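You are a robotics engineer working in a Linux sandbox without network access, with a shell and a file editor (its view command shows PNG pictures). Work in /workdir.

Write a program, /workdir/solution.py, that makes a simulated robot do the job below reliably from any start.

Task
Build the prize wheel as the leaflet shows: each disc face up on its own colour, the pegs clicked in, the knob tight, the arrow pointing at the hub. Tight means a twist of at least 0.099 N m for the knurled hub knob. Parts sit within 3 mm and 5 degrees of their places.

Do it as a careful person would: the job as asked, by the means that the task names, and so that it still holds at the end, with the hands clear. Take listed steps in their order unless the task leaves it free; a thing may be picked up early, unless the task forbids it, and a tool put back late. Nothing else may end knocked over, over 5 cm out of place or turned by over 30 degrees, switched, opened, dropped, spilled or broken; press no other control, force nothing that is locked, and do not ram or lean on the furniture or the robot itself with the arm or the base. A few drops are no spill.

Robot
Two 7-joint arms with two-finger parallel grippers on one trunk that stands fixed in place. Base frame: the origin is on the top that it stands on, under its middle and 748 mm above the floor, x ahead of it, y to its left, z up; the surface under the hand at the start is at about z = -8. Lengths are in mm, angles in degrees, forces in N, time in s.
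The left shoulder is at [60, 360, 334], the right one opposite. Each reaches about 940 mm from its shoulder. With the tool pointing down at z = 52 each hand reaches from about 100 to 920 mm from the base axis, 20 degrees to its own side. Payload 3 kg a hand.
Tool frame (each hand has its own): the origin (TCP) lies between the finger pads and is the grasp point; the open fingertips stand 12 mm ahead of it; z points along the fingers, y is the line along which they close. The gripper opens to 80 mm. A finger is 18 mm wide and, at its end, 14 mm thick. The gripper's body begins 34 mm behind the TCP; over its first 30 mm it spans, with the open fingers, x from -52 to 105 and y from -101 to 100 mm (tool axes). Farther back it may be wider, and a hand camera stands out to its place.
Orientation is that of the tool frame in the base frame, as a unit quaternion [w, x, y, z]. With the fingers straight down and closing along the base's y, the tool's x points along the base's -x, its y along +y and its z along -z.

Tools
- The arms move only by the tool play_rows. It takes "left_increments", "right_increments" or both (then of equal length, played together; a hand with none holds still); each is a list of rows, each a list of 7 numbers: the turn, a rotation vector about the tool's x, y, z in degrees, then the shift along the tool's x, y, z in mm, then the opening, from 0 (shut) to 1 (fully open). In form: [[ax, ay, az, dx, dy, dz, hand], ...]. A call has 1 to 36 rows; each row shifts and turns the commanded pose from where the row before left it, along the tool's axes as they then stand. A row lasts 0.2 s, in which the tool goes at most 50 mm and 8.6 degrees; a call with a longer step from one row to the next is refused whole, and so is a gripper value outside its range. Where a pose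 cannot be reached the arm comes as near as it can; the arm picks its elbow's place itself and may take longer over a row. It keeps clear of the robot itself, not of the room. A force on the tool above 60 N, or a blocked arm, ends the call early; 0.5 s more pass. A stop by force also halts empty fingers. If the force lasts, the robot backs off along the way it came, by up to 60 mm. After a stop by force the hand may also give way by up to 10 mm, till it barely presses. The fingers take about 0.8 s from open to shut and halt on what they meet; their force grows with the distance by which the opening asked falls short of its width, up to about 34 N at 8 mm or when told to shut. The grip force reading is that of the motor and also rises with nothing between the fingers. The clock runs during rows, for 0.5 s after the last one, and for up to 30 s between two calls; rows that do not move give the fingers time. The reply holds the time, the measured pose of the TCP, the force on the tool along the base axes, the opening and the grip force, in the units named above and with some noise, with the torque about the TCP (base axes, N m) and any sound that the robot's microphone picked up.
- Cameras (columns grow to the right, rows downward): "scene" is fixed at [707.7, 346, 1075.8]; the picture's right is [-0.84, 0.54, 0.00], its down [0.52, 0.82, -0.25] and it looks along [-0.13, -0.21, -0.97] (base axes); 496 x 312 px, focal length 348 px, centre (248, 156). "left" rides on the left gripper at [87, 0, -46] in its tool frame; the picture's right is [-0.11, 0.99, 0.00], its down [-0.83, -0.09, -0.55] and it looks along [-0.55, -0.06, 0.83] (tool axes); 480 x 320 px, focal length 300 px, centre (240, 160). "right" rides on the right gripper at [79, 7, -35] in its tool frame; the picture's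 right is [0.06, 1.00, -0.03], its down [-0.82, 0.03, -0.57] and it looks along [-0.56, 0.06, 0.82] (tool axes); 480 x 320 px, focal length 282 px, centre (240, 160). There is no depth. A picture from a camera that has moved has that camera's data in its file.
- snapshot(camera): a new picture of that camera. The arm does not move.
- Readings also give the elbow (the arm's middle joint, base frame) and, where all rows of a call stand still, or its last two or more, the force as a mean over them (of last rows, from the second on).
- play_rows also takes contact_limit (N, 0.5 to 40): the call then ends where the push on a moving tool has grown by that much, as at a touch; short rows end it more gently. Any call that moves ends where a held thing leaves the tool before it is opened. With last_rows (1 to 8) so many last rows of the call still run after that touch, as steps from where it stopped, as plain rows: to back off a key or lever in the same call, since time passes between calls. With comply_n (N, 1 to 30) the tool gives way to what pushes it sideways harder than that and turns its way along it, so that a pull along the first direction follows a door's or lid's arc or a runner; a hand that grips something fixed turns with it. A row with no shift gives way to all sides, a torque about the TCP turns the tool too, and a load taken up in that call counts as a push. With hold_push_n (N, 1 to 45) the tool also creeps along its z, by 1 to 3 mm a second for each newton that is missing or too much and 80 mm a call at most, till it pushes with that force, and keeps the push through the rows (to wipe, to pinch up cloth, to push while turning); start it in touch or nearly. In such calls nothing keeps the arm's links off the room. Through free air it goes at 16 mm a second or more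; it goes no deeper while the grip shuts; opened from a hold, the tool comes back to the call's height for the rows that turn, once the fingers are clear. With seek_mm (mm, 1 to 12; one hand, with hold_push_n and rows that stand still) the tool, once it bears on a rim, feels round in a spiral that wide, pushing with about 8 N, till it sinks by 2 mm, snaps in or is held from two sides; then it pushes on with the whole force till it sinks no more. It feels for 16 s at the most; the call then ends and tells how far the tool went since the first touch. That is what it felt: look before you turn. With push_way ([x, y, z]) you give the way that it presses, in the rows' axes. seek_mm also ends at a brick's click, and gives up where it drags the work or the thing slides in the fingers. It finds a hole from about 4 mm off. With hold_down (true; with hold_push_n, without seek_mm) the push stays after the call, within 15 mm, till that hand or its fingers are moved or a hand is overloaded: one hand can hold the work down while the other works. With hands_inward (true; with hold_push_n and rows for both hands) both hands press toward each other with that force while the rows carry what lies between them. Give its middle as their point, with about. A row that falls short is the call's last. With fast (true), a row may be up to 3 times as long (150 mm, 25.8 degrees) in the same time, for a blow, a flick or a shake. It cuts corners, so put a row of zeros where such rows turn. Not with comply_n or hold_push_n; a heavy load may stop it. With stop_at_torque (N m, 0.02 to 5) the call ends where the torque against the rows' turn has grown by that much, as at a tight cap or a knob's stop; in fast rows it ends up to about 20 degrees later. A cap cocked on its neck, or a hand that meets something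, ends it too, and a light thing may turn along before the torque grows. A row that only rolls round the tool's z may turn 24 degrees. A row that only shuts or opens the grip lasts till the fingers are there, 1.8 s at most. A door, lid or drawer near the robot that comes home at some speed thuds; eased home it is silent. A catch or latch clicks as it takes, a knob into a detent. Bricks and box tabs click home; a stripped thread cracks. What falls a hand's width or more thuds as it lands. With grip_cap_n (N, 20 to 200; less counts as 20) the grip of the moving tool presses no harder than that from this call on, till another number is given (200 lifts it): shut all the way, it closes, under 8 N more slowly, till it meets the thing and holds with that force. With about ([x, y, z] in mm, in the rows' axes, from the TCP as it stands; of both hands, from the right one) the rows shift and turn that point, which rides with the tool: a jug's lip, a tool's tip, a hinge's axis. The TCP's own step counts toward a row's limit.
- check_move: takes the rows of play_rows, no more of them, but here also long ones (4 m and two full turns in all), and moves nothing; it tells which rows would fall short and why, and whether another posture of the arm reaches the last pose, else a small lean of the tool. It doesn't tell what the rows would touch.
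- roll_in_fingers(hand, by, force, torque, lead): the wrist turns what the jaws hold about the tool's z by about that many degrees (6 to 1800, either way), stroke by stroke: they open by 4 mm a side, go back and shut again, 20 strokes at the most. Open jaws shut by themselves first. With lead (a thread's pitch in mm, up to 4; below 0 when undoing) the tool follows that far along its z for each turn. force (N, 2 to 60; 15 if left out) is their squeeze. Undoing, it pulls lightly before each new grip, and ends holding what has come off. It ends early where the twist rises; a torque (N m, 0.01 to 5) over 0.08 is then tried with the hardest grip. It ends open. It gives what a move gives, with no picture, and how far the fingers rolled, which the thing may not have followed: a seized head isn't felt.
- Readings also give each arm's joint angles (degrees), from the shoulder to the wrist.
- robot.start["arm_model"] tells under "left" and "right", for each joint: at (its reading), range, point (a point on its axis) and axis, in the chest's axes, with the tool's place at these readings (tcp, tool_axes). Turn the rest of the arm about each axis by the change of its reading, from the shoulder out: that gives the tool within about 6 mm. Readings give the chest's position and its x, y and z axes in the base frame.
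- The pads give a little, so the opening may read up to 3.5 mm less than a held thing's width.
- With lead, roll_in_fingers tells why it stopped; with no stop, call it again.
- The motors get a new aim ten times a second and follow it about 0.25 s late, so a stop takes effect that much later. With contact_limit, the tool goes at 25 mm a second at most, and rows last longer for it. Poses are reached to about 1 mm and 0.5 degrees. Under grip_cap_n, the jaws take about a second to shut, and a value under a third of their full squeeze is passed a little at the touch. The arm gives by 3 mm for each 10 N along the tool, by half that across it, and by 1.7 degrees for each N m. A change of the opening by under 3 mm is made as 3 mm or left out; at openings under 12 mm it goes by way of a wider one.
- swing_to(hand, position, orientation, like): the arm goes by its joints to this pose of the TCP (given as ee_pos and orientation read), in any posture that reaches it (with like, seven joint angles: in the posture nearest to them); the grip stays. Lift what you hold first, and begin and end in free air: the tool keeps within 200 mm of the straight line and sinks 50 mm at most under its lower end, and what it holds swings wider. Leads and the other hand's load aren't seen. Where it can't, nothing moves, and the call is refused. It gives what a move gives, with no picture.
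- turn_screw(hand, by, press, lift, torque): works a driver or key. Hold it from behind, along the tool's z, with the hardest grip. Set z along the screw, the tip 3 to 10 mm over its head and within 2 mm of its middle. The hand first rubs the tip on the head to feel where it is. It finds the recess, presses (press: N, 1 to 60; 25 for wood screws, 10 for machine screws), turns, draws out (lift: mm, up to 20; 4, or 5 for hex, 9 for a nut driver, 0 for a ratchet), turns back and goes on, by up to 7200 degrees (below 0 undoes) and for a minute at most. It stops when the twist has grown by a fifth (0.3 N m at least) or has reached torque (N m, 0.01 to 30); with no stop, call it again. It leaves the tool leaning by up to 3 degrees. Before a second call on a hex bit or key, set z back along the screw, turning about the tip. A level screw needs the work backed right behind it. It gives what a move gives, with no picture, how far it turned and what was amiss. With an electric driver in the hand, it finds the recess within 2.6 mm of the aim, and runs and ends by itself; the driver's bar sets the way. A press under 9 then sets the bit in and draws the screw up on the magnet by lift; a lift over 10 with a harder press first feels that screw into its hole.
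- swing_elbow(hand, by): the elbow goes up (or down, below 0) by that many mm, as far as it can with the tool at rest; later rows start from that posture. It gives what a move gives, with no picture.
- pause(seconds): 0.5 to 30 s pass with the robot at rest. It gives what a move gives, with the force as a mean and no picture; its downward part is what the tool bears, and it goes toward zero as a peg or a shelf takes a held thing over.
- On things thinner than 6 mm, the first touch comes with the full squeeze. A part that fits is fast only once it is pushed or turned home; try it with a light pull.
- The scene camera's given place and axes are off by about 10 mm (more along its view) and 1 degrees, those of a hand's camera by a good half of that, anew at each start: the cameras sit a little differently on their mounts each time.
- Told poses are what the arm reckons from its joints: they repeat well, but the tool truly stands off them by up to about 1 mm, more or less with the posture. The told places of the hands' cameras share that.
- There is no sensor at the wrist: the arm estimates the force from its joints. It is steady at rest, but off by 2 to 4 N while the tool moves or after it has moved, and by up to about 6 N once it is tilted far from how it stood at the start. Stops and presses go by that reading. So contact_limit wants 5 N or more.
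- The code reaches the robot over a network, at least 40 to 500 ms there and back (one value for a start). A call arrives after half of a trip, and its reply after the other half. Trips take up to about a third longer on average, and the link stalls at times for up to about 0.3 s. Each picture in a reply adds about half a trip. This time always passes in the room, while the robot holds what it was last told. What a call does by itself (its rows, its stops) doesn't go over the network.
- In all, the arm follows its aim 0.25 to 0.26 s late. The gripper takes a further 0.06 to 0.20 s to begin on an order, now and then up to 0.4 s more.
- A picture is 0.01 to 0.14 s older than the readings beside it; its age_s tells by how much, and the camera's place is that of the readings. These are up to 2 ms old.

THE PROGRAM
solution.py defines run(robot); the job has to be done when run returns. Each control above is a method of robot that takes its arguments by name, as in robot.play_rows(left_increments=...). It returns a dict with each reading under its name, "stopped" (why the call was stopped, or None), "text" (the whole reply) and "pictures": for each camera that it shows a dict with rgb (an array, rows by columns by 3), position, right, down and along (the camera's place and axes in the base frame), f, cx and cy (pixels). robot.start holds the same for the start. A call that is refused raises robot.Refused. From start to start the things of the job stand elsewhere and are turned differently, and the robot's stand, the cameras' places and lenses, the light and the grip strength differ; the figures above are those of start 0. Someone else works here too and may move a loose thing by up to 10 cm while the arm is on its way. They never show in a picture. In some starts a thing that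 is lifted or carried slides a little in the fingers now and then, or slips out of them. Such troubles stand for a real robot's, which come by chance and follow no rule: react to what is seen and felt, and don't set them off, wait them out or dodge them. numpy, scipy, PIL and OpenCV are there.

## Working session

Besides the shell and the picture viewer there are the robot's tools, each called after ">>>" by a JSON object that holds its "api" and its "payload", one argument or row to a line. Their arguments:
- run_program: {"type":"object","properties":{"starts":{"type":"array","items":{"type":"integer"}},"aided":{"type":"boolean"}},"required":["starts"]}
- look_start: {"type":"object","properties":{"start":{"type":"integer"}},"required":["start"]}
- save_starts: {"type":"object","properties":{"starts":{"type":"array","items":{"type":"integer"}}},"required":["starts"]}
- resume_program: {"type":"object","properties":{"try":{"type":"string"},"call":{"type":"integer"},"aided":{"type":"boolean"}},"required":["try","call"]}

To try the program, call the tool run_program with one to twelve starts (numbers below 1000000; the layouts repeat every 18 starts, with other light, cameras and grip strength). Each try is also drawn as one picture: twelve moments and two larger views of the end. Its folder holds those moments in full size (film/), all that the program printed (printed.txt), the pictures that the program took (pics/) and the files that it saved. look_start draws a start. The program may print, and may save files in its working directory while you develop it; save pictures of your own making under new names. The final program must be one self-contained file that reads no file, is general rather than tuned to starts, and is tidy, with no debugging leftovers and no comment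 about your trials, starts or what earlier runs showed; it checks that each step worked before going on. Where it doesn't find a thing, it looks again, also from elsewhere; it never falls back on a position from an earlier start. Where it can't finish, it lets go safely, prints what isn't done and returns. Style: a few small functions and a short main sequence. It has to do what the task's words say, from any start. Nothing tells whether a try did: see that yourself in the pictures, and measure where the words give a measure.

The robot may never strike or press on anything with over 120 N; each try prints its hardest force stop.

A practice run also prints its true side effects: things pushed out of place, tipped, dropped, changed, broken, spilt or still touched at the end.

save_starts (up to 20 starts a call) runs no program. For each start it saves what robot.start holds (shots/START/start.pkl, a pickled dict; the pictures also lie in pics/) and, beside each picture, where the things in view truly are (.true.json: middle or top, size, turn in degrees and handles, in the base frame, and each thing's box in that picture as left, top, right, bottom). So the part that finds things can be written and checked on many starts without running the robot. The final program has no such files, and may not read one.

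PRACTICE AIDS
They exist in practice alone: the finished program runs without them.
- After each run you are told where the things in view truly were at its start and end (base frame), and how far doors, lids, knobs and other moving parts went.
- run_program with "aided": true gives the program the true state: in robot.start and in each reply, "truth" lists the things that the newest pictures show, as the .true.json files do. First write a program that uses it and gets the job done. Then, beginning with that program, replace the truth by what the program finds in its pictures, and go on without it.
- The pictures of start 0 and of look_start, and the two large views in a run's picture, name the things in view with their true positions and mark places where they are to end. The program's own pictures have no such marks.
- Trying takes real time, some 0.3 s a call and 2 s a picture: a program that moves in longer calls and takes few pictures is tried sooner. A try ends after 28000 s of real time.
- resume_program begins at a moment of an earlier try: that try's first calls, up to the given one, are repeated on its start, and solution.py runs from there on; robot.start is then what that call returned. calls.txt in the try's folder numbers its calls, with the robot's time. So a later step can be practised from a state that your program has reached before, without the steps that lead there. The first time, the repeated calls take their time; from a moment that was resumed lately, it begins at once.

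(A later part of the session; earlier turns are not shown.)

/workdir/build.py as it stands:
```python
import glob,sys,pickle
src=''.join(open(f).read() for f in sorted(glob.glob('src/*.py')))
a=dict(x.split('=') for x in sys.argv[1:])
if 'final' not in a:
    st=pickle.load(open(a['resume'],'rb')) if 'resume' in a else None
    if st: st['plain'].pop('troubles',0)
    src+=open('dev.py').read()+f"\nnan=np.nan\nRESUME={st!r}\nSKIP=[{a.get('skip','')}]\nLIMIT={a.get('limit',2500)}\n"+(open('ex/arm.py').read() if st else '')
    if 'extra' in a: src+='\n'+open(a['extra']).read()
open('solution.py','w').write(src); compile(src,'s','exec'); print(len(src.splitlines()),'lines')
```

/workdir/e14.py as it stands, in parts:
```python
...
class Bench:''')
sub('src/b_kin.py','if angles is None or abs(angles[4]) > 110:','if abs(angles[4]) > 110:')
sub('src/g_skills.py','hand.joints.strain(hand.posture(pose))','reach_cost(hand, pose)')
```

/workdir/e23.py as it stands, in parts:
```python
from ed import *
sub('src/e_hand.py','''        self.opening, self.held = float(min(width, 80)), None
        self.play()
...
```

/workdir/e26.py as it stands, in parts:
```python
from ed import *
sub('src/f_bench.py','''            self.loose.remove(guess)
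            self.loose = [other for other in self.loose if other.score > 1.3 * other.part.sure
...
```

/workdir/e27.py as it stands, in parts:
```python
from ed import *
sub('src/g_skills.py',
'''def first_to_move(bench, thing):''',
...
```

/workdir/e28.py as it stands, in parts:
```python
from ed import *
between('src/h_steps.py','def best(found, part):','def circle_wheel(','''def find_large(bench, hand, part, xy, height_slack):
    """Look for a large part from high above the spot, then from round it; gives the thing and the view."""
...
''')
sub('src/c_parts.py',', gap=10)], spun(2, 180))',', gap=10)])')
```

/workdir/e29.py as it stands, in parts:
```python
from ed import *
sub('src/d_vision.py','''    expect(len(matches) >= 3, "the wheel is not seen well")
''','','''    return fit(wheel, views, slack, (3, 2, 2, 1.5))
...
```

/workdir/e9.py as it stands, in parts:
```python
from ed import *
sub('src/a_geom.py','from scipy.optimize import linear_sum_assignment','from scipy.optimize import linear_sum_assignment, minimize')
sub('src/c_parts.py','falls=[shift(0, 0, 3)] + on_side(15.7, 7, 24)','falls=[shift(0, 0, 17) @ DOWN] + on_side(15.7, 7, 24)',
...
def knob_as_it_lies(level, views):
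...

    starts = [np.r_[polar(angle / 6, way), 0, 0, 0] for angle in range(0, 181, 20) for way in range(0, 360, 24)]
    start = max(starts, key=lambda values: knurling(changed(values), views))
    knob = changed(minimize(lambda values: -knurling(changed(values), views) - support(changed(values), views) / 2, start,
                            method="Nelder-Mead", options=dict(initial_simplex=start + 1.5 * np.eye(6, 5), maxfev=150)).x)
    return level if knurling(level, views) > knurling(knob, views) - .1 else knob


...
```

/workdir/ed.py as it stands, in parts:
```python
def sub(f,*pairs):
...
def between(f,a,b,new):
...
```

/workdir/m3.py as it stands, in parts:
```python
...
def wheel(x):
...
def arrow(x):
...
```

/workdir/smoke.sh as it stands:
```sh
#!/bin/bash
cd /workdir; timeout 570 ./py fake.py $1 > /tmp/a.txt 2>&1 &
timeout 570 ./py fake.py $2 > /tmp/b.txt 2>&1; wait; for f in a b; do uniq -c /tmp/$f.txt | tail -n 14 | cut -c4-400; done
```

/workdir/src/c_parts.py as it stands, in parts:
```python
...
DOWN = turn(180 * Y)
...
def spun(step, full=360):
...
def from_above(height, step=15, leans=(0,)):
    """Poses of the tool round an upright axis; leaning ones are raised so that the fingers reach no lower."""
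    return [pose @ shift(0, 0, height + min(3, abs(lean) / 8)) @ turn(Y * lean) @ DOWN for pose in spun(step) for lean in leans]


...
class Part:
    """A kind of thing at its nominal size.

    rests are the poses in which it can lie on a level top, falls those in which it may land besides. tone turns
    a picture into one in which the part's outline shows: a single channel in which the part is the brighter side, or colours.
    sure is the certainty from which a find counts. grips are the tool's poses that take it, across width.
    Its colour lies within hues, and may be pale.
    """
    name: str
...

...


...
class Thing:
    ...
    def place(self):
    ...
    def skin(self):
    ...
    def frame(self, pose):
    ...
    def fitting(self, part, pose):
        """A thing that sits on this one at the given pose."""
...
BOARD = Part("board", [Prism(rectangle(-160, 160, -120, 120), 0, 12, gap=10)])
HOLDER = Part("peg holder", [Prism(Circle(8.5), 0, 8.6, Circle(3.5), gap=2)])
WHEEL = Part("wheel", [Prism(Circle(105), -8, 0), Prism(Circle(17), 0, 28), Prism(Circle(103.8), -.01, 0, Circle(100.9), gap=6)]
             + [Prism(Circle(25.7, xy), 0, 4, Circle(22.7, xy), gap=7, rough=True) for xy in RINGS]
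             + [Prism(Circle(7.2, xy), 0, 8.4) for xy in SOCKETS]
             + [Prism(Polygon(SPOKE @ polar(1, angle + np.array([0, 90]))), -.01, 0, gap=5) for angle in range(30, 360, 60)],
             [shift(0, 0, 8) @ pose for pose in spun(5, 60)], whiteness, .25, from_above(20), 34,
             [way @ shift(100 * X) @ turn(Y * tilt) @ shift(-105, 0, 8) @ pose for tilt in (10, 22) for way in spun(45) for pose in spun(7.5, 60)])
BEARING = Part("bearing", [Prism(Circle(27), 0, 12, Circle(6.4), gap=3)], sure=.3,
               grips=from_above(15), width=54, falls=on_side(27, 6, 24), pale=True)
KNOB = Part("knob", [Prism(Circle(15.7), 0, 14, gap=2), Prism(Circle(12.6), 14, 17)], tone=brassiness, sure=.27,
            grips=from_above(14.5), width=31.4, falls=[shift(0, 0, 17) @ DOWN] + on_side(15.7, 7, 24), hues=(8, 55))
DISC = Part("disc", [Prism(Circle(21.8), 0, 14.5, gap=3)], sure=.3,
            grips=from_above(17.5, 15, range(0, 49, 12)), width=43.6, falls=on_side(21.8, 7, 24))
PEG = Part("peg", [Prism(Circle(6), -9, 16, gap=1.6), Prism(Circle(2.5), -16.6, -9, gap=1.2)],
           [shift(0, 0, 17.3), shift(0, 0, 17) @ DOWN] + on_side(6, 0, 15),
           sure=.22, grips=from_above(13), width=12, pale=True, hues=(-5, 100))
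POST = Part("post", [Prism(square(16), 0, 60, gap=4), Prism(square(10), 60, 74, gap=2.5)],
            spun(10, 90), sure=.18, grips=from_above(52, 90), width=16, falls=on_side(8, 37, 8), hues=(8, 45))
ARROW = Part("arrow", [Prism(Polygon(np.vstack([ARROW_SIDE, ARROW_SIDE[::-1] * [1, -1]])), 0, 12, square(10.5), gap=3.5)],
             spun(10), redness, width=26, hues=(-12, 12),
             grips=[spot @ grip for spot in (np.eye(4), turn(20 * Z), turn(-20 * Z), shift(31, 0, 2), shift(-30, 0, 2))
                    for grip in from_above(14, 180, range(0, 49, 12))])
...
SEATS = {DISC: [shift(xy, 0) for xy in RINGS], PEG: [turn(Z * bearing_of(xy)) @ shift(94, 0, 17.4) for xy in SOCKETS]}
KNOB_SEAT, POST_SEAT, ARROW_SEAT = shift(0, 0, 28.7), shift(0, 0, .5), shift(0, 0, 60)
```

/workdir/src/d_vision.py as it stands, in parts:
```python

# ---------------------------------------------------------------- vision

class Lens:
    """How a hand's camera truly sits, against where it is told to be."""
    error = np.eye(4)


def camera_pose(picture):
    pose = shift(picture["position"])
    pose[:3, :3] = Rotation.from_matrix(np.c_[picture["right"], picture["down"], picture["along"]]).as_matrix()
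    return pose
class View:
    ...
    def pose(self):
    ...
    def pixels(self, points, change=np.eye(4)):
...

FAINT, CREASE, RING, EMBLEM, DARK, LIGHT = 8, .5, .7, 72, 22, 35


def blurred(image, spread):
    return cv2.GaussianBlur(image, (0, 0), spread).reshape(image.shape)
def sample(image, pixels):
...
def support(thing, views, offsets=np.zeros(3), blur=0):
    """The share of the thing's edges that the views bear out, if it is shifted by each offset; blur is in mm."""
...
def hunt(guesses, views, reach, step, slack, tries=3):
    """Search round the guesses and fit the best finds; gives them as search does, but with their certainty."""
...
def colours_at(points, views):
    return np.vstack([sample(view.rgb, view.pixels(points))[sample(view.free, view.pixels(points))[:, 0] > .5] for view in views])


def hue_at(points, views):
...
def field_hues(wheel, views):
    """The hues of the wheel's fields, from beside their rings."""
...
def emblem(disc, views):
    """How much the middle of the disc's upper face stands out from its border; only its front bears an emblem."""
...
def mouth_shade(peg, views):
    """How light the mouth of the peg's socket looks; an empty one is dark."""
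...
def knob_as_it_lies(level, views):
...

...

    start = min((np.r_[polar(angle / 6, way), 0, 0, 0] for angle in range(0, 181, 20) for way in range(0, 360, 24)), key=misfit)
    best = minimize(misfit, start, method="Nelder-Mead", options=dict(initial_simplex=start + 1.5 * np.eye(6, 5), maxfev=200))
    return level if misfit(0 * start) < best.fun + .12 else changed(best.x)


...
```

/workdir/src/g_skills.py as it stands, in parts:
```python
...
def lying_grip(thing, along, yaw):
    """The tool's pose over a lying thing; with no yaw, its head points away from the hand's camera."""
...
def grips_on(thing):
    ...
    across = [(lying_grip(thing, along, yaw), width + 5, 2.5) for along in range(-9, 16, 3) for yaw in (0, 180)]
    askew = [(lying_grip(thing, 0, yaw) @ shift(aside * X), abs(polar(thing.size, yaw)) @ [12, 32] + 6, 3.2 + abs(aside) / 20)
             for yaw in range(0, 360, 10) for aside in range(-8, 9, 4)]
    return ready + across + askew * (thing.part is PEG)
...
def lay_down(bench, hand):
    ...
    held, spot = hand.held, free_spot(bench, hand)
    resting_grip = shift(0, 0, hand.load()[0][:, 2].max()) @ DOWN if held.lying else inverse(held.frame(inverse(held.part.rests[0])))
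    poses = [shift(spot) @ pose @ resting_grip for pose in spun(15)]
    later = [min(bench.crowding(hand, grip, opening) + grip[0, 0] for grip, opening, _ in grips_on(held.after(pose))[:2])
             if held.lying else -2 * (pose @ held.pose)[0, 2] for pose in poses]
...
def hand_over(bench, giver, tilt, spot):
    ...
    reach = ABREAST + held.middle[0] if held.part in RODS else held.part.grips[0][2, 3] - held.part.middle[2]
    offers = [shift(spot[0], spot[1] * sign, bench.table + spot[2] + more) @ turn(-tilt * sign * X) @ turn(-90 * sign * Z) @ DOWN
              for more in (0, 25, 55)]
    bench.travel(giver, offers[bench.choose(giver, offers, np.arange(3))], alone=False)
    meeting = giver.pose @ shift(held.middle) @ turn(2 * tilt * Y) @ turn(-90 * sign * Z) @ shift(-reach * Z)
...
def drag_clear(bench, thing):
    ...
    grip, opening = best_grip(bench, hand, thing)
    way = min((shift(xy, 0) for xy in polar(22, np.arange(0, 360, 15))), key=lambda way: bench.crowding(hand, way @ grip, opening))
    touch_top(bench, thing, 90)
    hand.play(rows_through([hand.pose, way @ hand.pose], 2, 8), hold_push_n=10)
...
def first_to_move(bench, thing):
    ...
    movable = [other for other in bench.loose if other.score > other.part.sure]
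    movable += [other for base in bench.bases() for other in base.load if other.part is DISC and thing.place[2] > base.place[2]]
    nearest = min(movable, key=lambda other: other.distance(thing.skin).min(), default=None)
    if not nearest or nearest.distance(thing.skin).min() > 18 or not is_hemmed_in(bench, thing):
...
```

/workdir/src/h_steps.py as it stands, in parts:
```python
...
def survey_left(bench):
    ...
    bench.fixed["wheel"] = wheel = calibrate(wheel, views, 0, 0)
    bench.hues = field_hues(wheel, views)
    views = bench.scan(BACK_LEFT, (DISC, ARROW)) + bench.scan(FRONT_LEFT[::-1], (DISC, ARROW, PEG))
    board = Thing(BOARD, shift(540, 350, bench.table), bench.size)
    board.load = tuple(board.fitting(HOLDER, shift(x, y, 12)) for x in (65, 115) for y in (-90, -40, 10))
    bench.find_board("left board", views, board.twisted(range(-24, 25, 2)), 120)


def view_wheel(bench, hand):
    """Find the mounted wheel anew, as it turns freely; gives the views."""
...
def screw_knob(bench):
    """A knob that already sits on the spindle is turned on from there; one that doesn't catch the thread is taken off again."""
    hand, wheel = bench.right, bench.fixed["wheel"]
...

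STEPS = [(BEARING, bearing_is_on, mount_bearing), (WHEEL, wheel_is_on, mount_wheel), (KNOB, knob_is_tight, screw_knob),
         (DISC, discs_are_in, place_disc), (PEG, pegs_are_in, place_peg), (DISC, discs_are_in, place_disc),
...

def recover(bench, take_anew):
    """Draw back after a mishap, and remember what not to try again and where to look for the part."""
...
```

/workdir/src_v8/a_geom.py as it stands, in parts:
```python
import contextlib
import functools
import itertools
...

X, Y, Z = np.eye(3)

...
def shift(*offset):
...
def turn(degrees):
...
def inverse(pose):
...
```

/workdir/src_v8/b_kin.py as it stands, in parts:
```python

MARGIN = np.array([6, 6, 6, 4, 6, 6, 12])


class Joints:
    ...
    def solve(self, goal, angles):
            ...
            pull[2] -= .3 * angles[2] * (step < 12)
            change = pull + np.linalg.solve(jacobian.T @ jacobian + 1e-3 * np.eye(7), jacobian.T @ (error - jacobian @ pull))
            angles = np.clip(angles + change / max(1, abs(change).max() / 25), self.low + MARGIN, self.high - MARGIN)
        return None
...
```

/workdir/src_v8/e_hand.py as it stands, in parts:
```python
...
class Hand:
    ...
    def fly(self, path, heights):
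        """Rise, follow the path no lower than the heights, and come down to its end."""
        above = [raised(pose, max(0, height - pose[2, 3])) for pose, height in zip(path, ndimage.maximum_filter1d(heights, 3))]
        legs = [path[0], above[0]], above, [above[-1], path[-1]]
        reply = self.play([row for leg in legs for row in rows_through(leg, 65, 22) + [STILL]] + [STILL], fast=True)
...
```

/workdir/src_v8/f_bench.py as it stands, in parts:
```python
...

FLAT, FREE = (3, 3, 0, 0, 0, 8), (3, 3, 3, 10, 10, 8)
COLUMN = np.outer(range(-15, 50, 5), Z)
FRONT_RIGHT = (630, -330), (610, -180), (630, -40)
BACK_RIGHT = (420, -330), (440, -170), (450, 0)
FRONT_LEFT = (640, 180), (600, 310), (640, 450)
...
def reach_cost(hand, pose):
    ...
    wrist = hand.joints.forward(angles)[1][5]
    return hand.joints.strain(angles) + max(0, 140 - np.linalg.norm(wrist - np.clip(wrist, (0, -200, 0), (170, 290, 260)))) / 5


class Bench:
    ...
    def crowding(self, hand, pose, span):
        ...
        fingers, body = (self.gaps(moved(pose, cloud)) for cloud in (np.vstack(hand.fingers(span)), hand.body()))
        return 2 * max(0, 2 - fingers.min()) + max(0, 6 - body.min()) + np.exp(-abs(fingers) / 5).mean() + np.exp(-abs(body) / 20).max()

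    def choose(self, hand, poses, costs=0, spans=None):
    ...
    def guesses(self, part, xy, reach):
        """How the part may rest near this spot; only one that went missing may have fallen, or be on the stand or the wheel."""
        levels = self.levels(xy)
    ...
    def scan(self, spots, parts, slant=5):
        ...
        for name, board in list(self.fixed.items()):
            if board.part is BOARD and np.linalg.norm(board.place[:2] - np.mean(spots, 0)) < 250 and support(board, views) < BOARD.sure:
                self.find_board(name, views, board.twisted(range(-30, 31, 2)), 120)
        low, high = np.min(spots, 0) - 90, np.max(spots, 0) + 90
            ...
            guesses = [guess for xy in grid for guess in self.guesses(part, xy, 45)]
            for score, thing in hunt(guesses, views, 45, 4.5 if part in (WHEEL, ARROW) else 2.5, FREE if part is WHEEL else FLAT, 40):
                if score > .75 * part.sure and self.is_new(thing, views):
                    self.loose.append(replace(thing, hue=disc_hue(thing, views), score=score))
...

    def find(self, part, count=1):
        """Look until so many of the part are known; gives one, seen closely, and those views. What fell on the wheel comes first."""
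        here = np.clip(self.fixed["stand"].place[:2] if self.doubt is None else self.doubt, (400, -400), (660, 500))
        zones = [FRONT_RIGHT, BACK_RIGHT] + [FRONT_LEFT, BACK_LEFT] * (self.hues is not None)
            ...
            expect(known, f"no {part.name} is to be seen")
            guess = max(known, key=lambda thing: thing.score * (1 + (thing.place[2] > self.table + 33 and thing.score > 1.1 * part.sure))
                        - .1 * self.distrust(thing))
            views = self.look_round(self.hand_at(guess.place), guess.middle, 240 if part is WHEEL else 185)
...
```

```bash
cd /workdir && cat > e30.py <<'EOF'
from ed import *
sub('src/a_geom.py','import contextlib\n','''"""Builds the prize wheel in the leaflet's order: bearing, wheel, knob, discs, pegs, post, arrow.

The parts are found by fitting models of their shapes to the edges in the hands' pictures. Each step is
checked before the next one begins, and after a mishap the part is looked for again.
Lengths are in mm, angles in degrees, forces in N. The main sequence is at the end of the file.
"""
import contextlib
''','''

MARGIN = np.array''' if False else 'X, Y, Z = np.eye(3)','X, Y, Z = np.eye(3)')
sub('src/b_kin.py','MARGIN = np.array([6, 6, 6, 4, 6, 6, 12])','''# ---------------------------------------------------------------- the arms' reach

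MARGIN = np.array([6, 6, 6, 4, 6, 6, 12])  # how far each joint keeps from its limits''',
'''            change = pull + np.linalg.solve(jacobian.T @ jacobian + 1e-3 * np.eye(7), jacobian.T @ (error - jacobian @ pull))
''','''            damped = jacobian.T @ jacobian + 1e-3 * np.eye(7)
            change = pull + np.linalg.solve(damped, jacobian.T @ (error - jacobian @ pull))
''')
sub('src/c_parts.py','@ DOWN for pose in spun(step) for lean in leans]','@ DOWN\n            for pose in spun(step) for lean in leans]',
'''    rests are the poses in which it can lie on a level top, falls those in which it may land besides. tone turns
    a picture into one in which the part's outline shows: a single channel in which the part is the brighter side, or colours.
    sure is the certainty from which a find counts. grips are the tool's poses that take it, across width.
    Its colour lies within hues, and may be pale.
''','''    rests are the poses in which it can lie on a level top, falls those in which it may land besides.
    tone turns a picture into one in which the part's outline shows: colours, or a single channel in which
    the part is the brighter side. sure is the certainty from which a find counts. grips are the tool's poses
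    that take it, across width. Its colour lies within hues, and may be pale.
''',
'''WHEEL = Part("wheel", [Prism(Circle(105), -8, 0), Prism(Circle(17), 0, 28), Prism(Circle(103.8), -.01, 0, Circle(100.9), gap=6)]
''','''WHEEL = Part("wheel", [Prism(Circle(105), -8, 0), Prism(Circle(17), 0, 28)]
             + [Prism(Circle(103.8), -.01, 0, Circle(100.9), gap=6)]
''','@ pose for tilt in (10, 22) for way','@ pose\n              for tilt in (10, 22) for way')
sub('src/d_vision.py','''    return np.vstack([sample(view.rgb, view.pixels(points))[sample(view.free, view.pixels(points))[:, 0] > .5] for view in views])
''','''    return np.vstack([sample(view.rgb, view.pixels(points))[sample(view.free, view.pixels(points))[:, 0] > .5]
                      for view in views])
''','''    start = min((np.r_[polar(angle / 6, way), 0, 0, 0] for angle in range(0, 181, 20) for way in range(0, 360, 24)), key=misfit)
    best = minimize(misfit, start, method="Nelder-Mead", options=dict(initial_simplex=start + 1.5 * np.eye(6, 5), maxfev=200))
''','''    starts = [np.r_[polar(angle / 6, way), 0, 0, 0] for angle in range(0, 181, 20) for way in range(0, 360, 24)]
    start = min(starts, key=misfit)
    options = dict(initial_simplex=start + 1.5 * np.eye(6, 5), maxfev=200)
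    best = minimize(misfit, start, method="Nelder-Mead", options=options)
''','''FAINT, CREASE, RING, EMBLEM, DARK, LIGHT = 8, .5, .7, 72, 22, 35


''','','''- vision

class Lens''','''- vision

FAINT = 8  # edges weaker than this are grain
CREASE = .5  # the weight of an inner edge against a contour
RIDGE = .7  # how much of its support a find loses for lying on a long edge
EMBLEM = 72  # the least contrast of a disc's emblem
DARK, LIGHT = 22, 35  # the shades of an empty and of a filled socket


class Lens''','RING * ','RIDGE * ')
sub('src/e_hand.py','''        above = [raised(pose, max(0, height - pose[2, 3])) for pose, height in zip(path, ndimage.maximum_filter1d(heights, 3))]
''','''        heights = ndimage.maximum_filter1d(heights, 3)
        above = [raised(pose, max(0, height - pose[2, 3])) for pose, height in zip(path, heights)]
''')
sub('src/f_bench.py','''    return hand.joints.strain(angles) + max(0, 140 - np.linalg.norm(wrist - np.clip(wrist, (0, -200, 0), (170, 290, 260)))) / 5
''','''    gap = np.linalg.norm(wrist - np.clip(wrist, (0, -200, 0), (170, 290, 260)))
    return hand.joints.strain(angles) + max(0, 140 - gap) / 5
''','''        return 2 * max(0, 2 - fingers.min()) + max(0, 6 - body.min()) + np.exp(-abs(fingers) / 5).mean() + np.exp(-abs(body) / 20).max()
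''','''        nearness = np.exp(-abs(fingers) / 5).mean() + np.exp(-abs(body) / 20).max()
        return 2 * max(0, 2 - fingers.min()) + max(0, 6 - body.min()) + nearness
''','only one that went missing may have fallen, or be on the stand or the wheel.','one that went missing may have fallen, also on the stand or the wheel.',
'''            if board.part is BOARD and np.linalg.norm(board.place[:2] - np.mean(spots, 0)) < 250 and support(board, views) < BOARD.sure:
''','''            near = np.linalg.norm(board.place[:2] - np.mean(spots, 0)) < 250
            if board.part is BOARD and near and support(board, views) < BOARD.sure:
''','''            for score, thing in hunt(guesses, views, 45, 4.5 if part in (WHEEL, ARROW) else 2.5, FREE if part is WHEEL else FLAT, 40):
''','''            step = 4.5 if part in (WHEEL, ARROW) else 2.5
            for score, thing in hunt(guesses, views, 45, step, FREE if part is WHEEL else FLAT, 40):
''','''    def find(self, part, count=1):
        """Look until so many of the part are known; gives one, seen closely, and those views. What fell on the wheel comes first."""
''','''    def priority(self, thing):
        """Sure finds come first, and above all what fell on the wheel."""
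        on_wheel = thing.place[2] > self.table + 33 and thing.score > 1.1 * thing.part.sure
        return thing.score * (1 + on_wheel) - .1 * self.distrust(thing)

    def find(self, part, count=1):
        """Look until so many of the part are known; gives one, seen closely, and those views."""
''','''max(known, key=lambda thing: thing.score * (1 + (thing.place[2] > self.table + 33 and thing.score > 1.1 * part.sure))
                        - .1 * self.distrust(thing))''','max(known, key=self.priority)',
'FLAT, FREE = (3, 3, 0, 0, 0, 8), (3, 3, 3, 10, 10, 8)\n','FLAT, FREE = (3, 3, 0, 0, 0, 8), (3, 3, 3, 10, 10, 8)  # the slack in fitting a level thing, and one that may lean\n',
'FRONT_RIGHT = (630, -330), (610, -180), (630, -40)\n','FRONT_RIGHT = (630, -330), (610, -180), (630, -40)  # spots from which a quarter of the bench is looked over\n')
sub('src/g_skills.py','''    askew = [(lying_grip(thing, 0, yaw) @ shift(aside * X), abs(polar(thing.size, yaw)) @ [12, 32] + 6, 3.2 + abs(aside) / 20)
             for yaw''','''    askew = [(lying_grip(thing, 0, yaw) @ shift(aside * X), abs(polar(thing.size, yaw)) @ [12, 32] + 6,
              3.2 + abs(aside) / 20) for yaw''',
'''    resting_grip = shift(0, 0, hand.load()[0][:, 2].max()) @ DOWN if held.lying else inverse(held.frame(inverse(held.part.rests[0])))
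    poses = [shift(spot) @ pose @ resting_grip for pose in spun(15)]
''','''    tool = shift(0, 0, held.skin[:, 2].max()) @ DOWN if held.lying else inverse(held.frame(inverse(held.part.rests[0])))
    poses = [shift(spot) @ pose @ tool for pose in spun(15)]
''','''    offers = [shift(spot[0], spot[1] * sign, bench.table + spot[2] + more) @ turn(-tilt * sign * X) @ turn(-90 * sign * Z) @ DOWN
              for more in (0, 25, 55)]
''','''    tilted = turn(-tilt * sign * X) @ turn(-90 * sign * Z) @ DOWN
    offers = [shift(spot[0], spot[1] * sign, bench.table + spot[2] + more) @ tilted for more in (0, 25, 55)]
''','''    way = min((shift(xy, 0) for xy in polar(22, np.arange(0, 360, 15))), key=lambda way: bench.crowding(hand, way @ grip, opening))
''','''    ways = [shift(xy, 0) for xy in polar(22, np.arange(0, 360, 15))]
    way = ways[np.argmin([bench.crowding(hand, way @ grip, opening) for way in ways])]
''','''    movable += [other for base in bench.bases() for other in base.load if other.part is DISC and thing.place[2] > base.place[2]]
''','''    movable += [other for base in bench.bases() if thing.place[2] > base.place[2]
                for other in base.load if other.part is DISC]
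''')
sub('src/h_steps.py','''    hues = field_hues(wheel, views)
    wheel.pose = wheel.pose @ spun(60)[np.argmin([np.nansum(abs(wrapped(np.roll(hues, -k) - bench.hues))) for k in range(6)])]
    bench.filled[DISC] = [k for k in bench.filled[DISC] if hand.held or emblem(wheel.fitting(DISC, SEATS[DISC][k]), views) > EMBLEM]
    bench.filled[PEG] = [k for k in bench.filled[PEG] if not mouth_shade(wheel.fitting(PEG, SEATS[PEG][k]), views) < DARK]
    wheel.load = wheel.fitting(KNOB, KNOB_SEAT), *(wheel.fitting(part, SEATS[part][k]) for part in SEATS for k in bench.filled[part])
''','''    hues = field_hues(wheel, views)
    misfits = [np.nansum(abs(wrapped(np.roll(hues, -k) - bench.hues))) for k in range(6)]
    wheel.pose = wheel.pose @ spun(60)[np.argmin(misfits)]
    seated = {part: [wheel.fitting(part, pose) for pose in poses] for part, poses in SEATS.items()}
    bench.filled[DISC] = [k for k in bench.filled[DISC] if hand.held or emblem(seated[DISC][k], views) > EMBLEM]
    bench.filled[PEG] = [k for k in bench.filled[PEG] if not mouth_shade(seated[PEG][k], views) < DARK]
    wheel.load = wheel.fitting(KNOB, KNOB_SEAT), *(seated[part][k] for part in SEATS for k in bench.filled[part])
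''',"A knob that already sits on the spindle is turned on from there; one that doesn't catch the thread is taken off again.",
"A knob that sits on the spindle is turned on from there; one that doesn't catch the thread is taken off again.")
between('src/h_steps.py','STEPS = [','def recover(','''# ---------------------------------------------------------------- the main sequence

DISCS, PEGS = (DISC, discs_are_in, place_disc), (PEG, pegs_are_in, place_peg)
STEPS = [(BEARING, bearing_is_on, mount_bearing),
         (WHEEL, wheel_is_on, mount_wheel),
         (KNOB, knob_is_tight, screw_knob),
         DISCS,
         PEGS,
         DISCS,  # one may have had to make room for a fallen peg
         (POST, post_stands, set_post),
         (ARROW, arrow_points, fit_arrow),
         DISCS, PEGS]  # a last look


''')
EOF
./py e30.py; python3 unused.py; grep -nE '^.{121,}' src/*.py | cut -c5-260; python3 build.py final=1
```

```text
unused ['_', '__init__', '__post_init__']
long adjust 34
long take 21
long screw_knob 21
corners {'eye'}
fingers {'self'}
c_parts.py:165:             + [Prism(Polygon(SPOKE @ polar(1, angle + np.array([0, 90]))), -.01, 0, gap=5) for angle in range(30, 360, 60)],
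c_parts.py:180:ARROW = Part("arrow", [Prism(Polygon(np.vstack([ARROW_SIDE, ARROW_SIDE[::-1] * [1, -1]])), 0, 12, square(10.5), gap=3.5)],
d_vision.py:48:        pixels, along, out = (self.pixels(thing.at(rows[:, :3] + .1 * step)) for step in (0, rows[:, 3:6], rows[:, 6:9]))
d_vision.py:51:        return rows[:, :3], pixels, normals, np.linalg.norm(along - pixels, axis=1) * (CREASE + (1 - CREASE) * rows[:, 9])
d_vision.py:212:        guesses = [wheel.after(shift(place - wheel.place)) for place in along_sight(view, wheel.place, range(-60, 61, 6))]
d_vision.py:276:        shades = sample(view.toned(shade), view.pixels(knob.at([at_height(r * around, z) for r, z in rings]))).mean((0, 2))
e_hand.py:91:                          box(camera - (11, 25, 35), camera + (25, 25, -2), 20), box((-50, -50, -280), (50, 50, -110), 60)])
e_hand.py:184:        return (View(picture, camera_pose(picture), self.lens, [moved(self.pose, cloud) for cloud in fingers + self.load()]),
f_bench.py:118:        poses = [hand.viewpoint(target, distance + farther, yaw + aside, slant, roll) for farther, aside, roll in changes]
f_bench.py:125:            return sum(np.sum(thing.distance(target + at_height(polar(-26, yaws), 7)) < 2) for thing in self.fixed.values())
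f_bench.py:137:        """How the part may rest near this spot; one that went missing may have fallen, also on the stand or the wheel."""
f_bench.py:205:                 for _, level in hunt([thing for thing in guesses if abs(thing.tilt - tilt) < 45], views, 20, 2, FLAT, 6)[:1]]
f_bench.py:206:        scores = [(certainty(thing, views) + knurling(thing, views)) / 3 if thing.part is KNOB else certainty(thing, views)
f_bench.py:214:        """Strike off the guess, and weak finds near it that its close views don't bear out; each part's best find stays."""
f_bench.py:217:        self.loose = [thing for thing in self.loose if thing.score > 1.3 * thing.part.sure or thing is surest[thing.part]
f_bench.py:218:                      or np.linalg.norm(thing.middle - guess.middle) > 70 or certainty(thing, views) > .75 * thing.part.sure]
f_bench.py:229:        zones = sorted(zones, key=lambda zone: -np.linalg.norm(zone[1] - here)) + [here + polar(45, np.array([0, 120, 240]))]
g_skills.py:25:        by_rim = [(lying_grip(thing, 0, yaw) @ shift(-side * 10, 0, 5.5) @ turn(side * 45 * Y), width + room, -room / 12)
g_skills.py:104:    patch = at_height(np.vstack([polar(r, np.arange(0, 360, 20)) for r in np.arange(10, hand.held.part.radius + 25, 12)]), 0)
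g_skills.py:117:    later = [min(bench.crowding(hand, grip, opening) + grip[0, 0] for grip, opening, _ in grips_on(held.after(pose))[:2])
h_steps.py:31:    guesses = [Thing(BOARD, shift(wheel.place[:2], bench.table) @ turn(Z * yaw) @ shift(45 * bench.size * X), bench.size)
h_steps.py:39:    corners = [fit(stand.fitting(MORTISE, pose @ shift(CORNER, 0) @ turn(225 * Z)), [view], (1, 1, 0)) for pose in spun(90)]
1746 lines
```

```bash
cd /workdir; python3 build.py limit=2600; ./smoke.sh "4" "10 slip=bearing,wheel,disc,arrow"
```

```text
1847 lines
   1 end 732.0000000000265 calls 567 pics 149 MB 266
   1 cpu 120 [('wh', 0, 0, 22), ('be', 0, 0, 1), ('kn', 0, 0, 52), ('po', -80, 119, 0), ('di', 63, 22, 22), ('di', -50, 44, 22), ('di', -63, -21, 22), ('di', 13, 65, 22), ('di', -13, -65, 22), ('di', 50, -44, 22), ('pe', 95, -18, 39), ('pe', -64, -73, 39), ('pe', -96, 19, 39), ('pe', 31, -92, 39), ('pe', 63, 73, 39), ('pe', -32, 92, 39), ('ar', -80, 119, 62)]
   1 peak MB 266
   1 Mishap: the bearing slipped out of the fingers
   1 Mishap: the wheel slipped out of the fingers
   1 Mishap: the disc slipped out of the fingers
   1 Mishap: the arrow slipped out of the fingers
   1 end 897.6000000000516 calls 700 pics 199 MB 262
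   1 cpu 344 [('wh', 0, 0, 20), ('be', 0, 0, 1), ('kn', 0, 0, 47), ('po', -93, 93, 0), ('di', -16, 58, 20), ('di', -43, -43, 20), ('di', 16, -58, 20), ('di', -58, 16, 20), ('di', 58, -16, 20), ('di', 43, 43, 20), ('pe', -23, -85, 36), ('pe', 62, -62, 36), ('pe', 85, 23, 36), ('pe', -86, -23, 36), ('pe', -63, 62, 36), ('pe', 22, 85, 36), ('ar', -92, 93, 57)]
   1 peak MB 262
```

>>> {"api": "run_program", "payload": {
  "starts": [95,96,97,98,99,100,101,102],
  "aided": true
}}

```text
start 95: the program ran to its end; ended at 1359 s after 741 calls; force stops 0; side effects: none; picture: runs/041_start95/film.png
truly, at the start (base frame, mm): prize wheel stand middle [465.0, 71.0, 25.0], turned 77.0 degrees; nylon bearing middle [667.0, -10.0, -4.0], turned -112.0 degrees; six-colour prize wheel middle [452.0, -234.0, 19.0], turned 177.0 degrees; red prize disc middle [526.0, 353.0, 9.0], turned -89.0 degrees; yellow prize disc middle [424.0, 337.0, 9.0], turned -72.0 degrees; green prize disc middle [411.0, 252.0, 9.0], turned -37.0 degrees; orange prize disc middle [384.0, 488.0, -2.0], turned 62.0 degrees; blue prize disc middle [479.0, 297.0, 9.0], turned 2.0 degrees; purple prize disc middle [472.0, 423.0, 9.0], turned -27.0 degrees; pointer post middle [625.0, -269.0, 36.0], turned 76.0 degrees; arrow pointer middle [568.0, 559.0, -4.0], turned 156.0 degrees; rim peg middle [588.0, 289.0, 20.0], turned 100.0 degrees; rim peg middle [599.0, 331.0, 7.0], turned 106.0 degrees; rim peg middle [585.0, 378.0, 18.0], turned 123.0 degrees; rim peg middle [633.0, 271.0, 18.0], turned -2.0 degrees; rim peg middle [700.0, 271.0, -4.0], turned -77.0 degrees
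truly, at the end (base frame, mm): prize wheel stand middle [465.0, 70.0, 25.0], turned 77.0 degrees; six-colour prize wheel middle [465.0, 70.0, 36.0], turned -102.0 degrees; red prize disc middle [453.0, 12.0, 34.0], turned -176.0 degrees; yellow prize disc middle [510.0, 31.0, 34.0], turned -84.0 degrees; green prize disc middle [521.0, 89.0, 34.0], turned -3.0 degrees; orange prize disc middle [477.0, 128.0, 34.0], turned 156.0 degrees; blue prize disc middle [421.0, 109.0, 34.0], turned -9.0 degrees; purple prize disc middle [409.0, 52.0, 34.0], turned -23.0 degrees; pointer post middle [397.0, 179.0, 43.0], turned 122.0 degrees; arrow pointer middle [401.0, 172.0, 70.0], turned 122.0 degrees; rim peg middle [493.0, -13.0, 44.0], turned 27.0 degrees; rim peg middle [438.0, 153.0, 44.0], turned -146.0 degrees; rim peg middle [407.0, 5.0, 44.0], turned 170.0 degrees; rim peg middle [551.0, 52.0, 44.0], turned -16.0 degrees; rim peg middle [380.0, 88.0, 44.0], turned -101.0 degrees; rim peg middle [523.0, 135.0, 44.0], turned 122.0 degrees
end 1359.3 calls 741 pics 182 MB 265

start 96: the program ran to its end; ended at 1389 s after 701 calls; force stops 0; side effects: none; picture: runs/041_start96/film.png
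truly, at the start (base frame, mm): prize wheel stand middle [445.0, 131.0, 33.0], turned -95.0 degrees; nylon bearing middle [684.0, 29.0, 3.0], turned -61.0 degrees; six-colour prize wheel middle [515.0, -205.0, 26.0], turned -46.0 degrees; red prize disc middle [334.0, 380.0, 12.0], turned 41.0 degrees; yellow prize disc middle [385.0, 309.0, 16.0], turned 149.0 degrees; green prize disc middle [493.0, 421.0, 16.0], turned 109.0 degrees; orange prize disc middle [336.0, 485.0, 11.0], turned 175.0 degrees; blue prize disc middle [467.0, 308.0, 16.0], turned 2.0 degrees; purple prize disc middle [464.0, 484.0, 16.0], turned -84.0 degrees; pointer post middle [673.0, -270.0, 44.0], turned 100.0 degrees; arrow pointer middle [618.0, 512.0, 14.0], turned -62.0 degrees; rim peg middle [532.0, 312.0, 14.0], turned 150.0 degrees; rim peg middle [564.0, 334.0, 25.0], turned 174.0 degrees; rim peg middle [576.0, 416.0, 14.0], turned -162.0 degrees; rim peg middle [616.0, 294.0, 14.0], turned 139.0 degrees; rim peg middle [612.0, 347.0, 26.0], turned -13.0 degrees
truly, at the end (base frame, mm): prize wheel stand middle [443.0, 129.0, 33.0], turned -95.0 degrees; six-colour prize wheel middle [443.0, 129.0, 44.0], turned 10.0 degrees; red prize disc middle [502.0, 139.0, 41.0], turned 50.0 degrees; yellow prize disc middle [464.0, 185.0, 41.0], turned -141.0 degrees; green prize disc middle [404.0, 174.0, 41.0], turned 90.0 degrees; orange prize disc middle [384.0, 117.0, 41.0], turned 16.0 degrees; blue prize disc middle [423.0, 72.0, 41.0], turned -124.0 degrees; purple prize disc middle [482.0, 83.0, 41.0], turned 179.0 degrees; pointer post middle [528.0, 28.0, 50.0], turned -140.0 degrees; arrow pointer middle [522.0, 35.0, 78.0], turned -50.0 degrees; rim peg middle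 [511.0, 186.0, 52.0], turned 117.0 degrees; rim peg middle [360.0, 158.0, 52.0], turned -27.0 degrees; rim peg middle [459.0, 41.0, 51.0], turned 179.0 degrees; rim peg middle [527.0, 99.0, 52.0], turned 56.0 degrees; rim peg middle [376.0, 71.0, 51.0], turned -33.0 degrees; rim peg middle [427.0, 215.0, 52.0], turned -65.0 degrees
end 1389.3 calls 701 pics 158 MB 258

start 97: the program ran to its end; ended at 1587 s after 938 calls; force stops 0; side effects: none; picture: runs/041_start97/film.png
truly, at the start (base frame, mm): prize wheel stand middle [475.0, 27.0, 36.0], turned 83.0 degrees; nylon bearing middle [654.0, -231.0, 17.0], turned 113.0 degrees; six-colour prize wheel middle [463.0, -303.0, 29.0], turned -30.0 degrees; red prize disc middle [365.0, 312.0, 7.0], turned 111.0 degrees; yellow prize disc middle [582.0, 384.0, 18.0], turned -125.0 degrees; green prize disc middle [469.0, 194.0, 18.0], turned 130.0 degrees; orange prize disc middle [414.0, 434.0, 13.0], turned 149.0 degrees; blue prize disc middle [519.0, 248.0, 18.0], turned -90.0 degrees; purple prize disc middle [513.0, 308.0, 18.0], turned -102.0 degrees; pointer post middle [618.0, -388.0, 47.0], turned -118.0 degrees; arrow pointer middle [728.0, 372.0, 17.0], turned 129.0 degrees; rim peg middle [615.0, 141.0, 5.0], turned -86.0 degrees; rim peg middle [572.0, 226.0, 17.0], turned 153.0 degrees; rim peg middle [657.0, 279.0, 17.0], turned 129.0 degrees; rim peg middle [658.0, 165.0, 10.0], turned -86.0 degrees; rim peg middle [721.0, 257.0, 17.0], turned -161.0 degrees
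truly, at the end (base frame, mm): prize wheel stand middle [472.0, 21.0, 36.0], turned 83.0 degrees; six-colour prize wheel middle [472.0, 21.0, 47.0], turned 33.0 degrees; red prize disc middle [524.0, 55.0, 45.0], turned 161.0 degrees; yellow prize disc middle [468.0, 83.0, 45.0], turned -167.0 degrees; green prize disc middle [416.0, 49.0, 45.0], turned 133.0 degrees; orange prize disc middle [420.0, -13.0, 45.0], turned 70.0 degrees; blue prize disc middle [476.0, -41.0, 45.0], turned 168.0 degrees; purple prize disc middle [528.0, -7.0, 45.0], turned -98.0 degrees; pointer post middle [389.0, 128.0, 54.0], turned -142.0 degrees; arrow pointer middle [395.0, 120.0, 82.0], turned 127.0 degrees; rim peg middle [431.0, -61.0, 55.0], turned 138.0 degrees; rim peg middle [421.0, 98.0, 55.0], turned -162.0 degrees; rim peg middle [380.0, 15.0, 55.0], turned 168.0 degrees; rim peg middle [513.0, 103.0, 55.0], turned 108.0 degrees; rim peg middle [563.0, 26.0, 55.0], turned 78.0 degrees; rim peg middle [523.0, -56.0, 55.0], turned -131.0 degrees
Mishap: the fingers met something beside the peg
end 1586.8 calls 938 pics 195 MB 264

start 98: the program ran to its end; ended at 1751 s after 887 calls; force stops 0; side effects: none; picture: runs/041_start98/film.png
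truly, at the start (base frame, mm): prize wheel stand middle [530.0, 57.0, 35.0], turned 85.0 degrees; nylon bearing middle [631.0, -199.0, 14.0], turned -14.0 degrees; six-colour prize wheel middle [465.0, -234.0, 27.0], turned 145.0 degrees; red prize disc middle [367.0, 384.0, 10.0], turned -40.0 degrees; yellow prize disc middle [522.0, 328.0, 16.0], turned -147.0 degrees; green prize disc middle [354.0, 206.0, 3.0], turned 64.0 degrees; orange prize disc middle [378.0, 463.0, 11.0], turned -122.0 degrees; blue prize disc middle [490.0, 238.0, 16.0], turned -137.0 degrees; purple prize disc middle [512.0, 434.0, 16.0], turned -19.0 degrees; pointer post middle [618.0, -351.0, 47.0], turned 65.0 degrees; arrow pointer middle [593.0, 450.0, 14.0], turned 105.0 degrees; rim peg middle [639.0, 205.0, 14.0], turned 44.0 degrees; rim peg middle [555.0, 274.0, 14.0], turned 130.0 degrees; rim peg middle [619.0, 322.0, 14.0], turned -154.0 degrees; rim peg middle [652.0, 251.0, 26.0], turned -125.0 degrees; rim peg middle [701.0, 249.0, 14.0], turned 131.0 degrees
truly, at the end (base frame, mm): prize wheel stand middle [530.0, 52.0, 35.0], turned 82.0 degrees; six-colour prize wheel middle [530.0, 52.0, 47.0], turned -128.0 degrees; red prize disc middle [489.0, -2.0, 45.0], turned -91.0 degrees; yellow prize disc middle [556.0, -11.0, 45.0], turned -110.0 degrees; green prize disc middle [598.0, 43.0, 45.0], turned 72.0 degrees; orange prize disc middle [572.0, 105.0, 45.0], turned -26.0 degrees; blue prize disc middle [505.0, 114.0, 45.0], turned -116.0 degrees; purple prize disc middle [464.0, 61.0, 45.0], turned 3.0 degrees; pointer post middle [443.0, 170.0, 55.0], turned 37.0 degrees; arrow pointer middle [449.0, 162.0, 85.0], turned 128.0 degrees; rim peg middle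 [622.0, 89.0, 56.0], turned 128.0 degrees; rim peg middle [438.0, 14.0, 56.0], turned 128.0 degrees; rim peg middle [609.0, -9.0, 56.0], turned -121.0 degrees; rim peg middle [517.0, -47.0, 56.0], turned -42.0 degrees; rim peg middle [452.0, 112.0, 56.0], turned -143.0 degrees; rim peg middle [544.0, 150.0, 56.0], turned 158.0 degrees
Mishap: the knob is no longer where it was
Mishap: the peg slipped out of the fingers
end 1750.8 calls 887 pics 208 MB 257

start 99: the program ran to its end; ended at 2415 s after 1074 calls; force stops 0; side effects: none; picture: runs/041_start99/film.png
truly, at the start (base frame, mm): prize wheel stand middle [525.0, 63.0, 28.0], turned 71.0 degrees; nylon bearing middle [593.0, -189.0, 10.0], turned -74.0 degrees; six-colour prize wheel middle [450.0, -188.0, 21.0], turned -19.0 degrees; red prize disc middle [492.0, 341.0, 11.0], turned -90.0 degrees; yellow prize disc middle [510.0, 451.0, 11.0], turned -11.0 degrees; green prize disc middle [443.0, 246.0, 11.0], turned -21.0 degrees; orange prize disc middle [388.0, 420.0, 11.0], turned 161.0 degrees; blue prize disc middle [427.0, 335.0, 11.0], turned -135.0 degrees; purple prize disc middle [508.0, 247.0, 11.0], turned 9.0 degrees; pointer post middle [541.0, -348.0, 39.0], turned -54.0 degrees; arrow pointer middle [260.0, 348.0, -2.0], turned 42.0 degrees; rim peg middle [605.0, 214.0, -2.0], turned -39.0 degrees; rim peg middle [631.0, 312.0, 10.0], turned 81.0 degrees; rim peg middle [574.0, 395.0, 20.0], turned 169.0 degrees; rim peg middle [703.0, 246.0, -2.0], turned 115.0 degrees; rim peg middle [714.0, 302.0, -2.0], turned 95.0 degrees
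truly, at the end (base frame, mm): prize wheel stand middle [527.0, 59.0, 28.0], turned 60.0 degrees; six-colour prize wheel middle [527.0, 58.0, 39.0], turned 67.0 degrees; red prize disc middle [640.0, 199.0, 0.0], turned -76.0 degrees; yellow prize disc middle [490.0, 106.0, 37.0], turned -33.0 degrees; green prize disc middle [467.0, 51.0, 37.0], turned 0.0 degrees; orange prize disc middle [503.0, 3.0, 37.0], turned 62.0 degrees; blue prize disc middle [563.0, 10.0, 37.0], turned -157.0 degrees; purple prize disc middle [586.0, 66.0, 37.0], turned -44.0 degrees; pointer post middle [572.0, -351.0, 12.0], turned 110.0 degrees; arrow pointer middle [260.0, 348.0, -2.0], turned 42.0 degrees; knurled hub knob middle [527.0, 59.0, 65.0], turned 100.0 degrees; blue station plug middle [440.0, -422.0, -2.0], turned -93.0 degrees; green station plug middle [442.0, -387.0, -2.0], turned -93.0 degrees; red station plug middle [440.0, 545.0, -2.0], turned 120.0 degrees; purple station plug middle [470.0, 646.0, -2.0], turned 126.0 degrees; wheel parts board middle [534.0, 358.0, 3.0], turned 99.0 degrees
Mishap: the peg is no longer where it was
Mishap: the fingers shut without the post
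Mishap: the fingers met something beside the post
Mishap: the fingers met something beside the post
Mishap: the fingers met something beside the post
Mishap: the fingers met something beside the post
Mishap: the fingers met something beside the post
Mishap: the fingers met something beside the post
Mishap: the post is no longer where it was
Not done: post, arrow
end 2414.9 calls 1074 pics 324 MB 262

start 100: the program ran to its end; ended at 2664 s after 1120 calls; force stops 0; side effects: none; picture: runs/041_start100/film.png
truly, at the start (base frame, mm): prize wheel stand middle [425.0, 25.0, 28.0], turned 90.0 degrees; nylon bearing middle [559.0, -183.0, 9.0], turned 42.0 degrees; six-colour prize wheel middle [423.0, -260.0, 21.0], turned 166.0 degrees; red prize disc middle [273.0, 377.0, -1.0], turned 154.0 degrees; yellow prize disc middle [444.0, 268.0, 11.0], turned -22.0 degrees; green prize disc middle [447.0, 345.0, 11.0], turned -170.0 degrees; orange prize disc middle [361.0, 254.0, 11.0], turned -13.0 degrees; blue prize disc middle [470.0, 482.0, 8.0], turned -104.0 degrees; purple prize disc middle [385.0, 404.0, 11.0], turned 11.0 degrees; pointer post middle [578.0, -333.0, 38.0], turned 18.0 degrees; arrow pointer middle [515.0, 411.0, 9.0], turned -143.0 degrees; rim peg middle [511.0, 261.0, 9.0], turned -141.0 degrees; rim peg middle [537.0, 313.0, 20.0], turned -72.0 degrees; rim peg middle [566.0, 380.0, 20.0], turned 92.0 degrees; rim peg middle [600.0, 298.0, 9.0], turned 92.0 degrees; rim peg middle [585.0, 336.0, 9.0], turned 164.0 degrees
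truly, at the end (base frame, mm): prize wheel stand middle [427.0, 25.0, 28.0], turned 90.0 degrees; six-colour prize wheel middle [427.0, 25.0, 38.0], turned -136.0 degrees; red prize disc middle [384.0, -17.0, 36.0], turned 3.0 degrees; yellow prize disc middle [442.0, -34.0, 36.0], turned -68.0 degrees; green prize disc middle [485.0, 8.0, 36.0], turned -172.0 degrees; orange prize disc middle [471.0, 67.0, 36.0], turned 15.0 degrees; blue prize disc middle [413.0, 83.0, 36.0], turned 110.0 degrees; purple prize disc middle [601.0, 41.0, -1.0], turned 10.0 degrees; pointer post middle [578.0, -333.0, 38.0], turned 18.0 degrees; arrow pointer middle [514.0, 405.0, 9.0], turned -145.0 degrees; rim peg middle [360.0, 1.0, 35.0], turned -35.0 degrees; rim peg middle [283.0, 30.0, -2.0], turned -8.0 degrees; rim peg middle [341.0, 3.0, 47.0], turned -93.0 degrees; knurled hub knob middle [427.0, 25.0, 64.0], turned 132.0 degrees; yellow station plug middle [411.0, 535.0, -2.0], turned 88.0 degrees; purple station plug middle [418.0, 601.0, -2.0], turned 108.0 degrees
Mishap: the disc is no longer where it was
Mishap: the fingers met something beside the peg
Mishap: the fingers met something beside the peg
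Mishap: no peg is to be seen
Mishap: no peg is to be seen
Mishap: no peg is to be seen
Mishap: no peg is to be seen
Not done: peg, post, arrow
end 2663.6 calls 1120 pics 347 MB 274

start 101: the program ran to its end; ended at 1275 s after 737 calls; force stops 0; side effects: none; picture: runs/041_start101/film.png
truly, at the start (base frame, mm): prize wheel stand middle [522.0, 20.0, 31.0], turned 92.0 degrees; nylon bearing middle [721.0, -185.0, 11.0], turned -76.0 degrees; six-colour prize wheel middle [508.0, -258.0, 23.0], turned -30.0 degrees; red prize disc middle [332.0, 324.0, 0.0], turned -120.0 degrees; yellow prize disc middle [433.0, 231.0, 13.0], turned -135.0 degrees; green prize disc middle [460.0, 421.0, 13.0], turned -151.0 degrees; orange prize disc middle [354.0, 438.0, 11.0], turned -20.0 degrees; blue prize disc middle [503.0, 255.0, 13.0], turned -149.0 degrees; purple prize disc middle [483.0, 343.0, 13.0], turned 180.0 degrees; pointer post middle [680.0, -337.0, 43.0], turned -160.0 degrees; arrow pointer middle [624.0, 539.0, -2.0], turned 10.0 degrees; rim peg middle [536.0, 190.0, -2.0], turned 22.0 degrees; rim peg middle [601.0, 263.0, 11.0], turned 100.0 degrees; rim peg middle [632.0, 356.0, 11.0], turned -3.0 degrees; rim peg middle [685.0, 181.0, -2.0], turned 83.0 degrees; rim peg middle [635.0, 277.0, 22.0], turned -75.0 degrees
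truly, at the end (base frame, mm): prize wheel stand middle [521.0, 20.0, 31.0], turned 92.0 degrees; six-colour prize wheel middle [521.0, 19.0, 43.0], turned 0.0 degrees; red prize disc middle [587.0, 19.0, 41.0], turned -150.0 degrees; yellow prize disc middle [554.0, 77.0, 41.0], turned -120.0 degrees; green prize disc middle [488.0, 77.0, 41.0], turned -107.0 degrees; orange prize disc middle [454.0, 20.0, 41.0], turned -55.0 degrees; blue prize disc middle [487.0, -38.0, 41.0], turned -135.0 degrees; purple prize disc middle [553.0, -38.0, 41.0], turned -136.0 degrees; pointer post middle [415.0, 119.0, 51.0], turned -133.0 degrees; arrow pointer middle [422.0, 112.0, 81.0], turned 138.0 degrees; rim peg middle [436.0, 69.0, 52.0], turned -138.0 degrees; rim peg middle [605.0, -30.0, 52.0], turned 76.0 degrees; rim peg middle [606.0, 68.0, 52.0], turned -45.0 degrees; rim peg middle [521.0, 117.0, 52.0], turned 141.0 degrees; rim peg middle [435.0, -29.0, 52.0], turned -45.0 degrees; rim peg middle [520.0, -79.0, 52.0], turned -173.0 degrees
end 1274.9 calls 737 pics 158 MB 259

start 102: the program ran to its end; ended at 1472 s after 779 calls; force stops 0; side effects: none; picture: runs/041_start102/film.png
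truly, at the start (base frame, mm): prize wheel stand middle [472.0, 20.0, 31.0], turned 74.0 degrees; nylon bearing middle [561.0, -207.0, 13.0], turned 102.0 degrees; six-colour prize wheel middle [426.0, -292.0, 24.0], turned 36.0 degrees; red prize disc middle [352.0, 271.0, 15.0], turned -168.0 degrees; yellow prize disc middle [446.0, 416.0, 15.0], turned 51.0 degrees; green prize disc middle [365.0, 346.0, 15.0], turned -30.0 degrees; orange prize disc middle [370.0, 408.0, 15.0], turned -126.0 degrees; blue prize disc middle [473.0, 323.0, 15.0], turned 81.0 degrees; purple prize disc middle [441.0, 257.0, 15.0], turned 7.0 degrees; pointer post middle [601.0, -328.0, 42.0], turned 28.0 degrees; arrow pointer middle [548.0, 432.0, 13.0], turned 131.0 degrees; rim peg middle [577.0, 172.0, 2.0], turned -25.0 degrees; rim peg middle [512.0, 268.0, 13.0], turned 56.0 degrees; rim peg middle [569.0, 370.0, 13.0], turned 129.0 degrees; rim peg middle [653.0, 152.0, 2.0], turned 145.0 degrees; rim peg middle [618.0, 277.0, 13.0], turned -128.0 degrees
truly, at the end (base frame, mm): prize wheel stand middle [473.0, 20.0, 31.0], turned 74.0 degrees; six-colour prize wheel middle [472.0, 20.0, 42.0], turned 108.0 degrees; red prize disc middle [454.0, 77.0, 40.0], turned -119.0 degrees; yellow prize disc middle [414.0, 32.0, 40.0], turned 55.0 degrees; green prize disc middle [432.0, -25.0, 40.0], turned -149.0 degrees; orange prize disc middle [491.0, -38.0, 40.0], turned -168.0 degrees; blue prize disc middle [531.0, 7.0, 40.0], turned 146.0 degrees; purple prize disc middle [513.0, 64.0, 40.0], turned 130.0 degrees; pointer post middle [409.0, 133.0, 49.0], turned 29.0 degrees; arrow pointer middle [413.0, 126.0, 76.0], turned 119.0 degrees; rim peg middle [538.0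, -40.0, 50.0], turned 48.0 degrees; rim peg middle [388.0, -8.0, 50.0], turned 120.0 degrees; rim peg middle [557.0, 47.0, 50.0], turned 122.0 degrees; rim peg middle [407.0, 79.0, 50.0], turned -133.0 degrees; rim peg middle [454.0, -67.0, 50.0], turned 147.0 degrees; rim peg middle [491.0, 106.0, 50.0], turned 167.0 degrees
end 1471.6 calls 779 pics 156 MB 262
```

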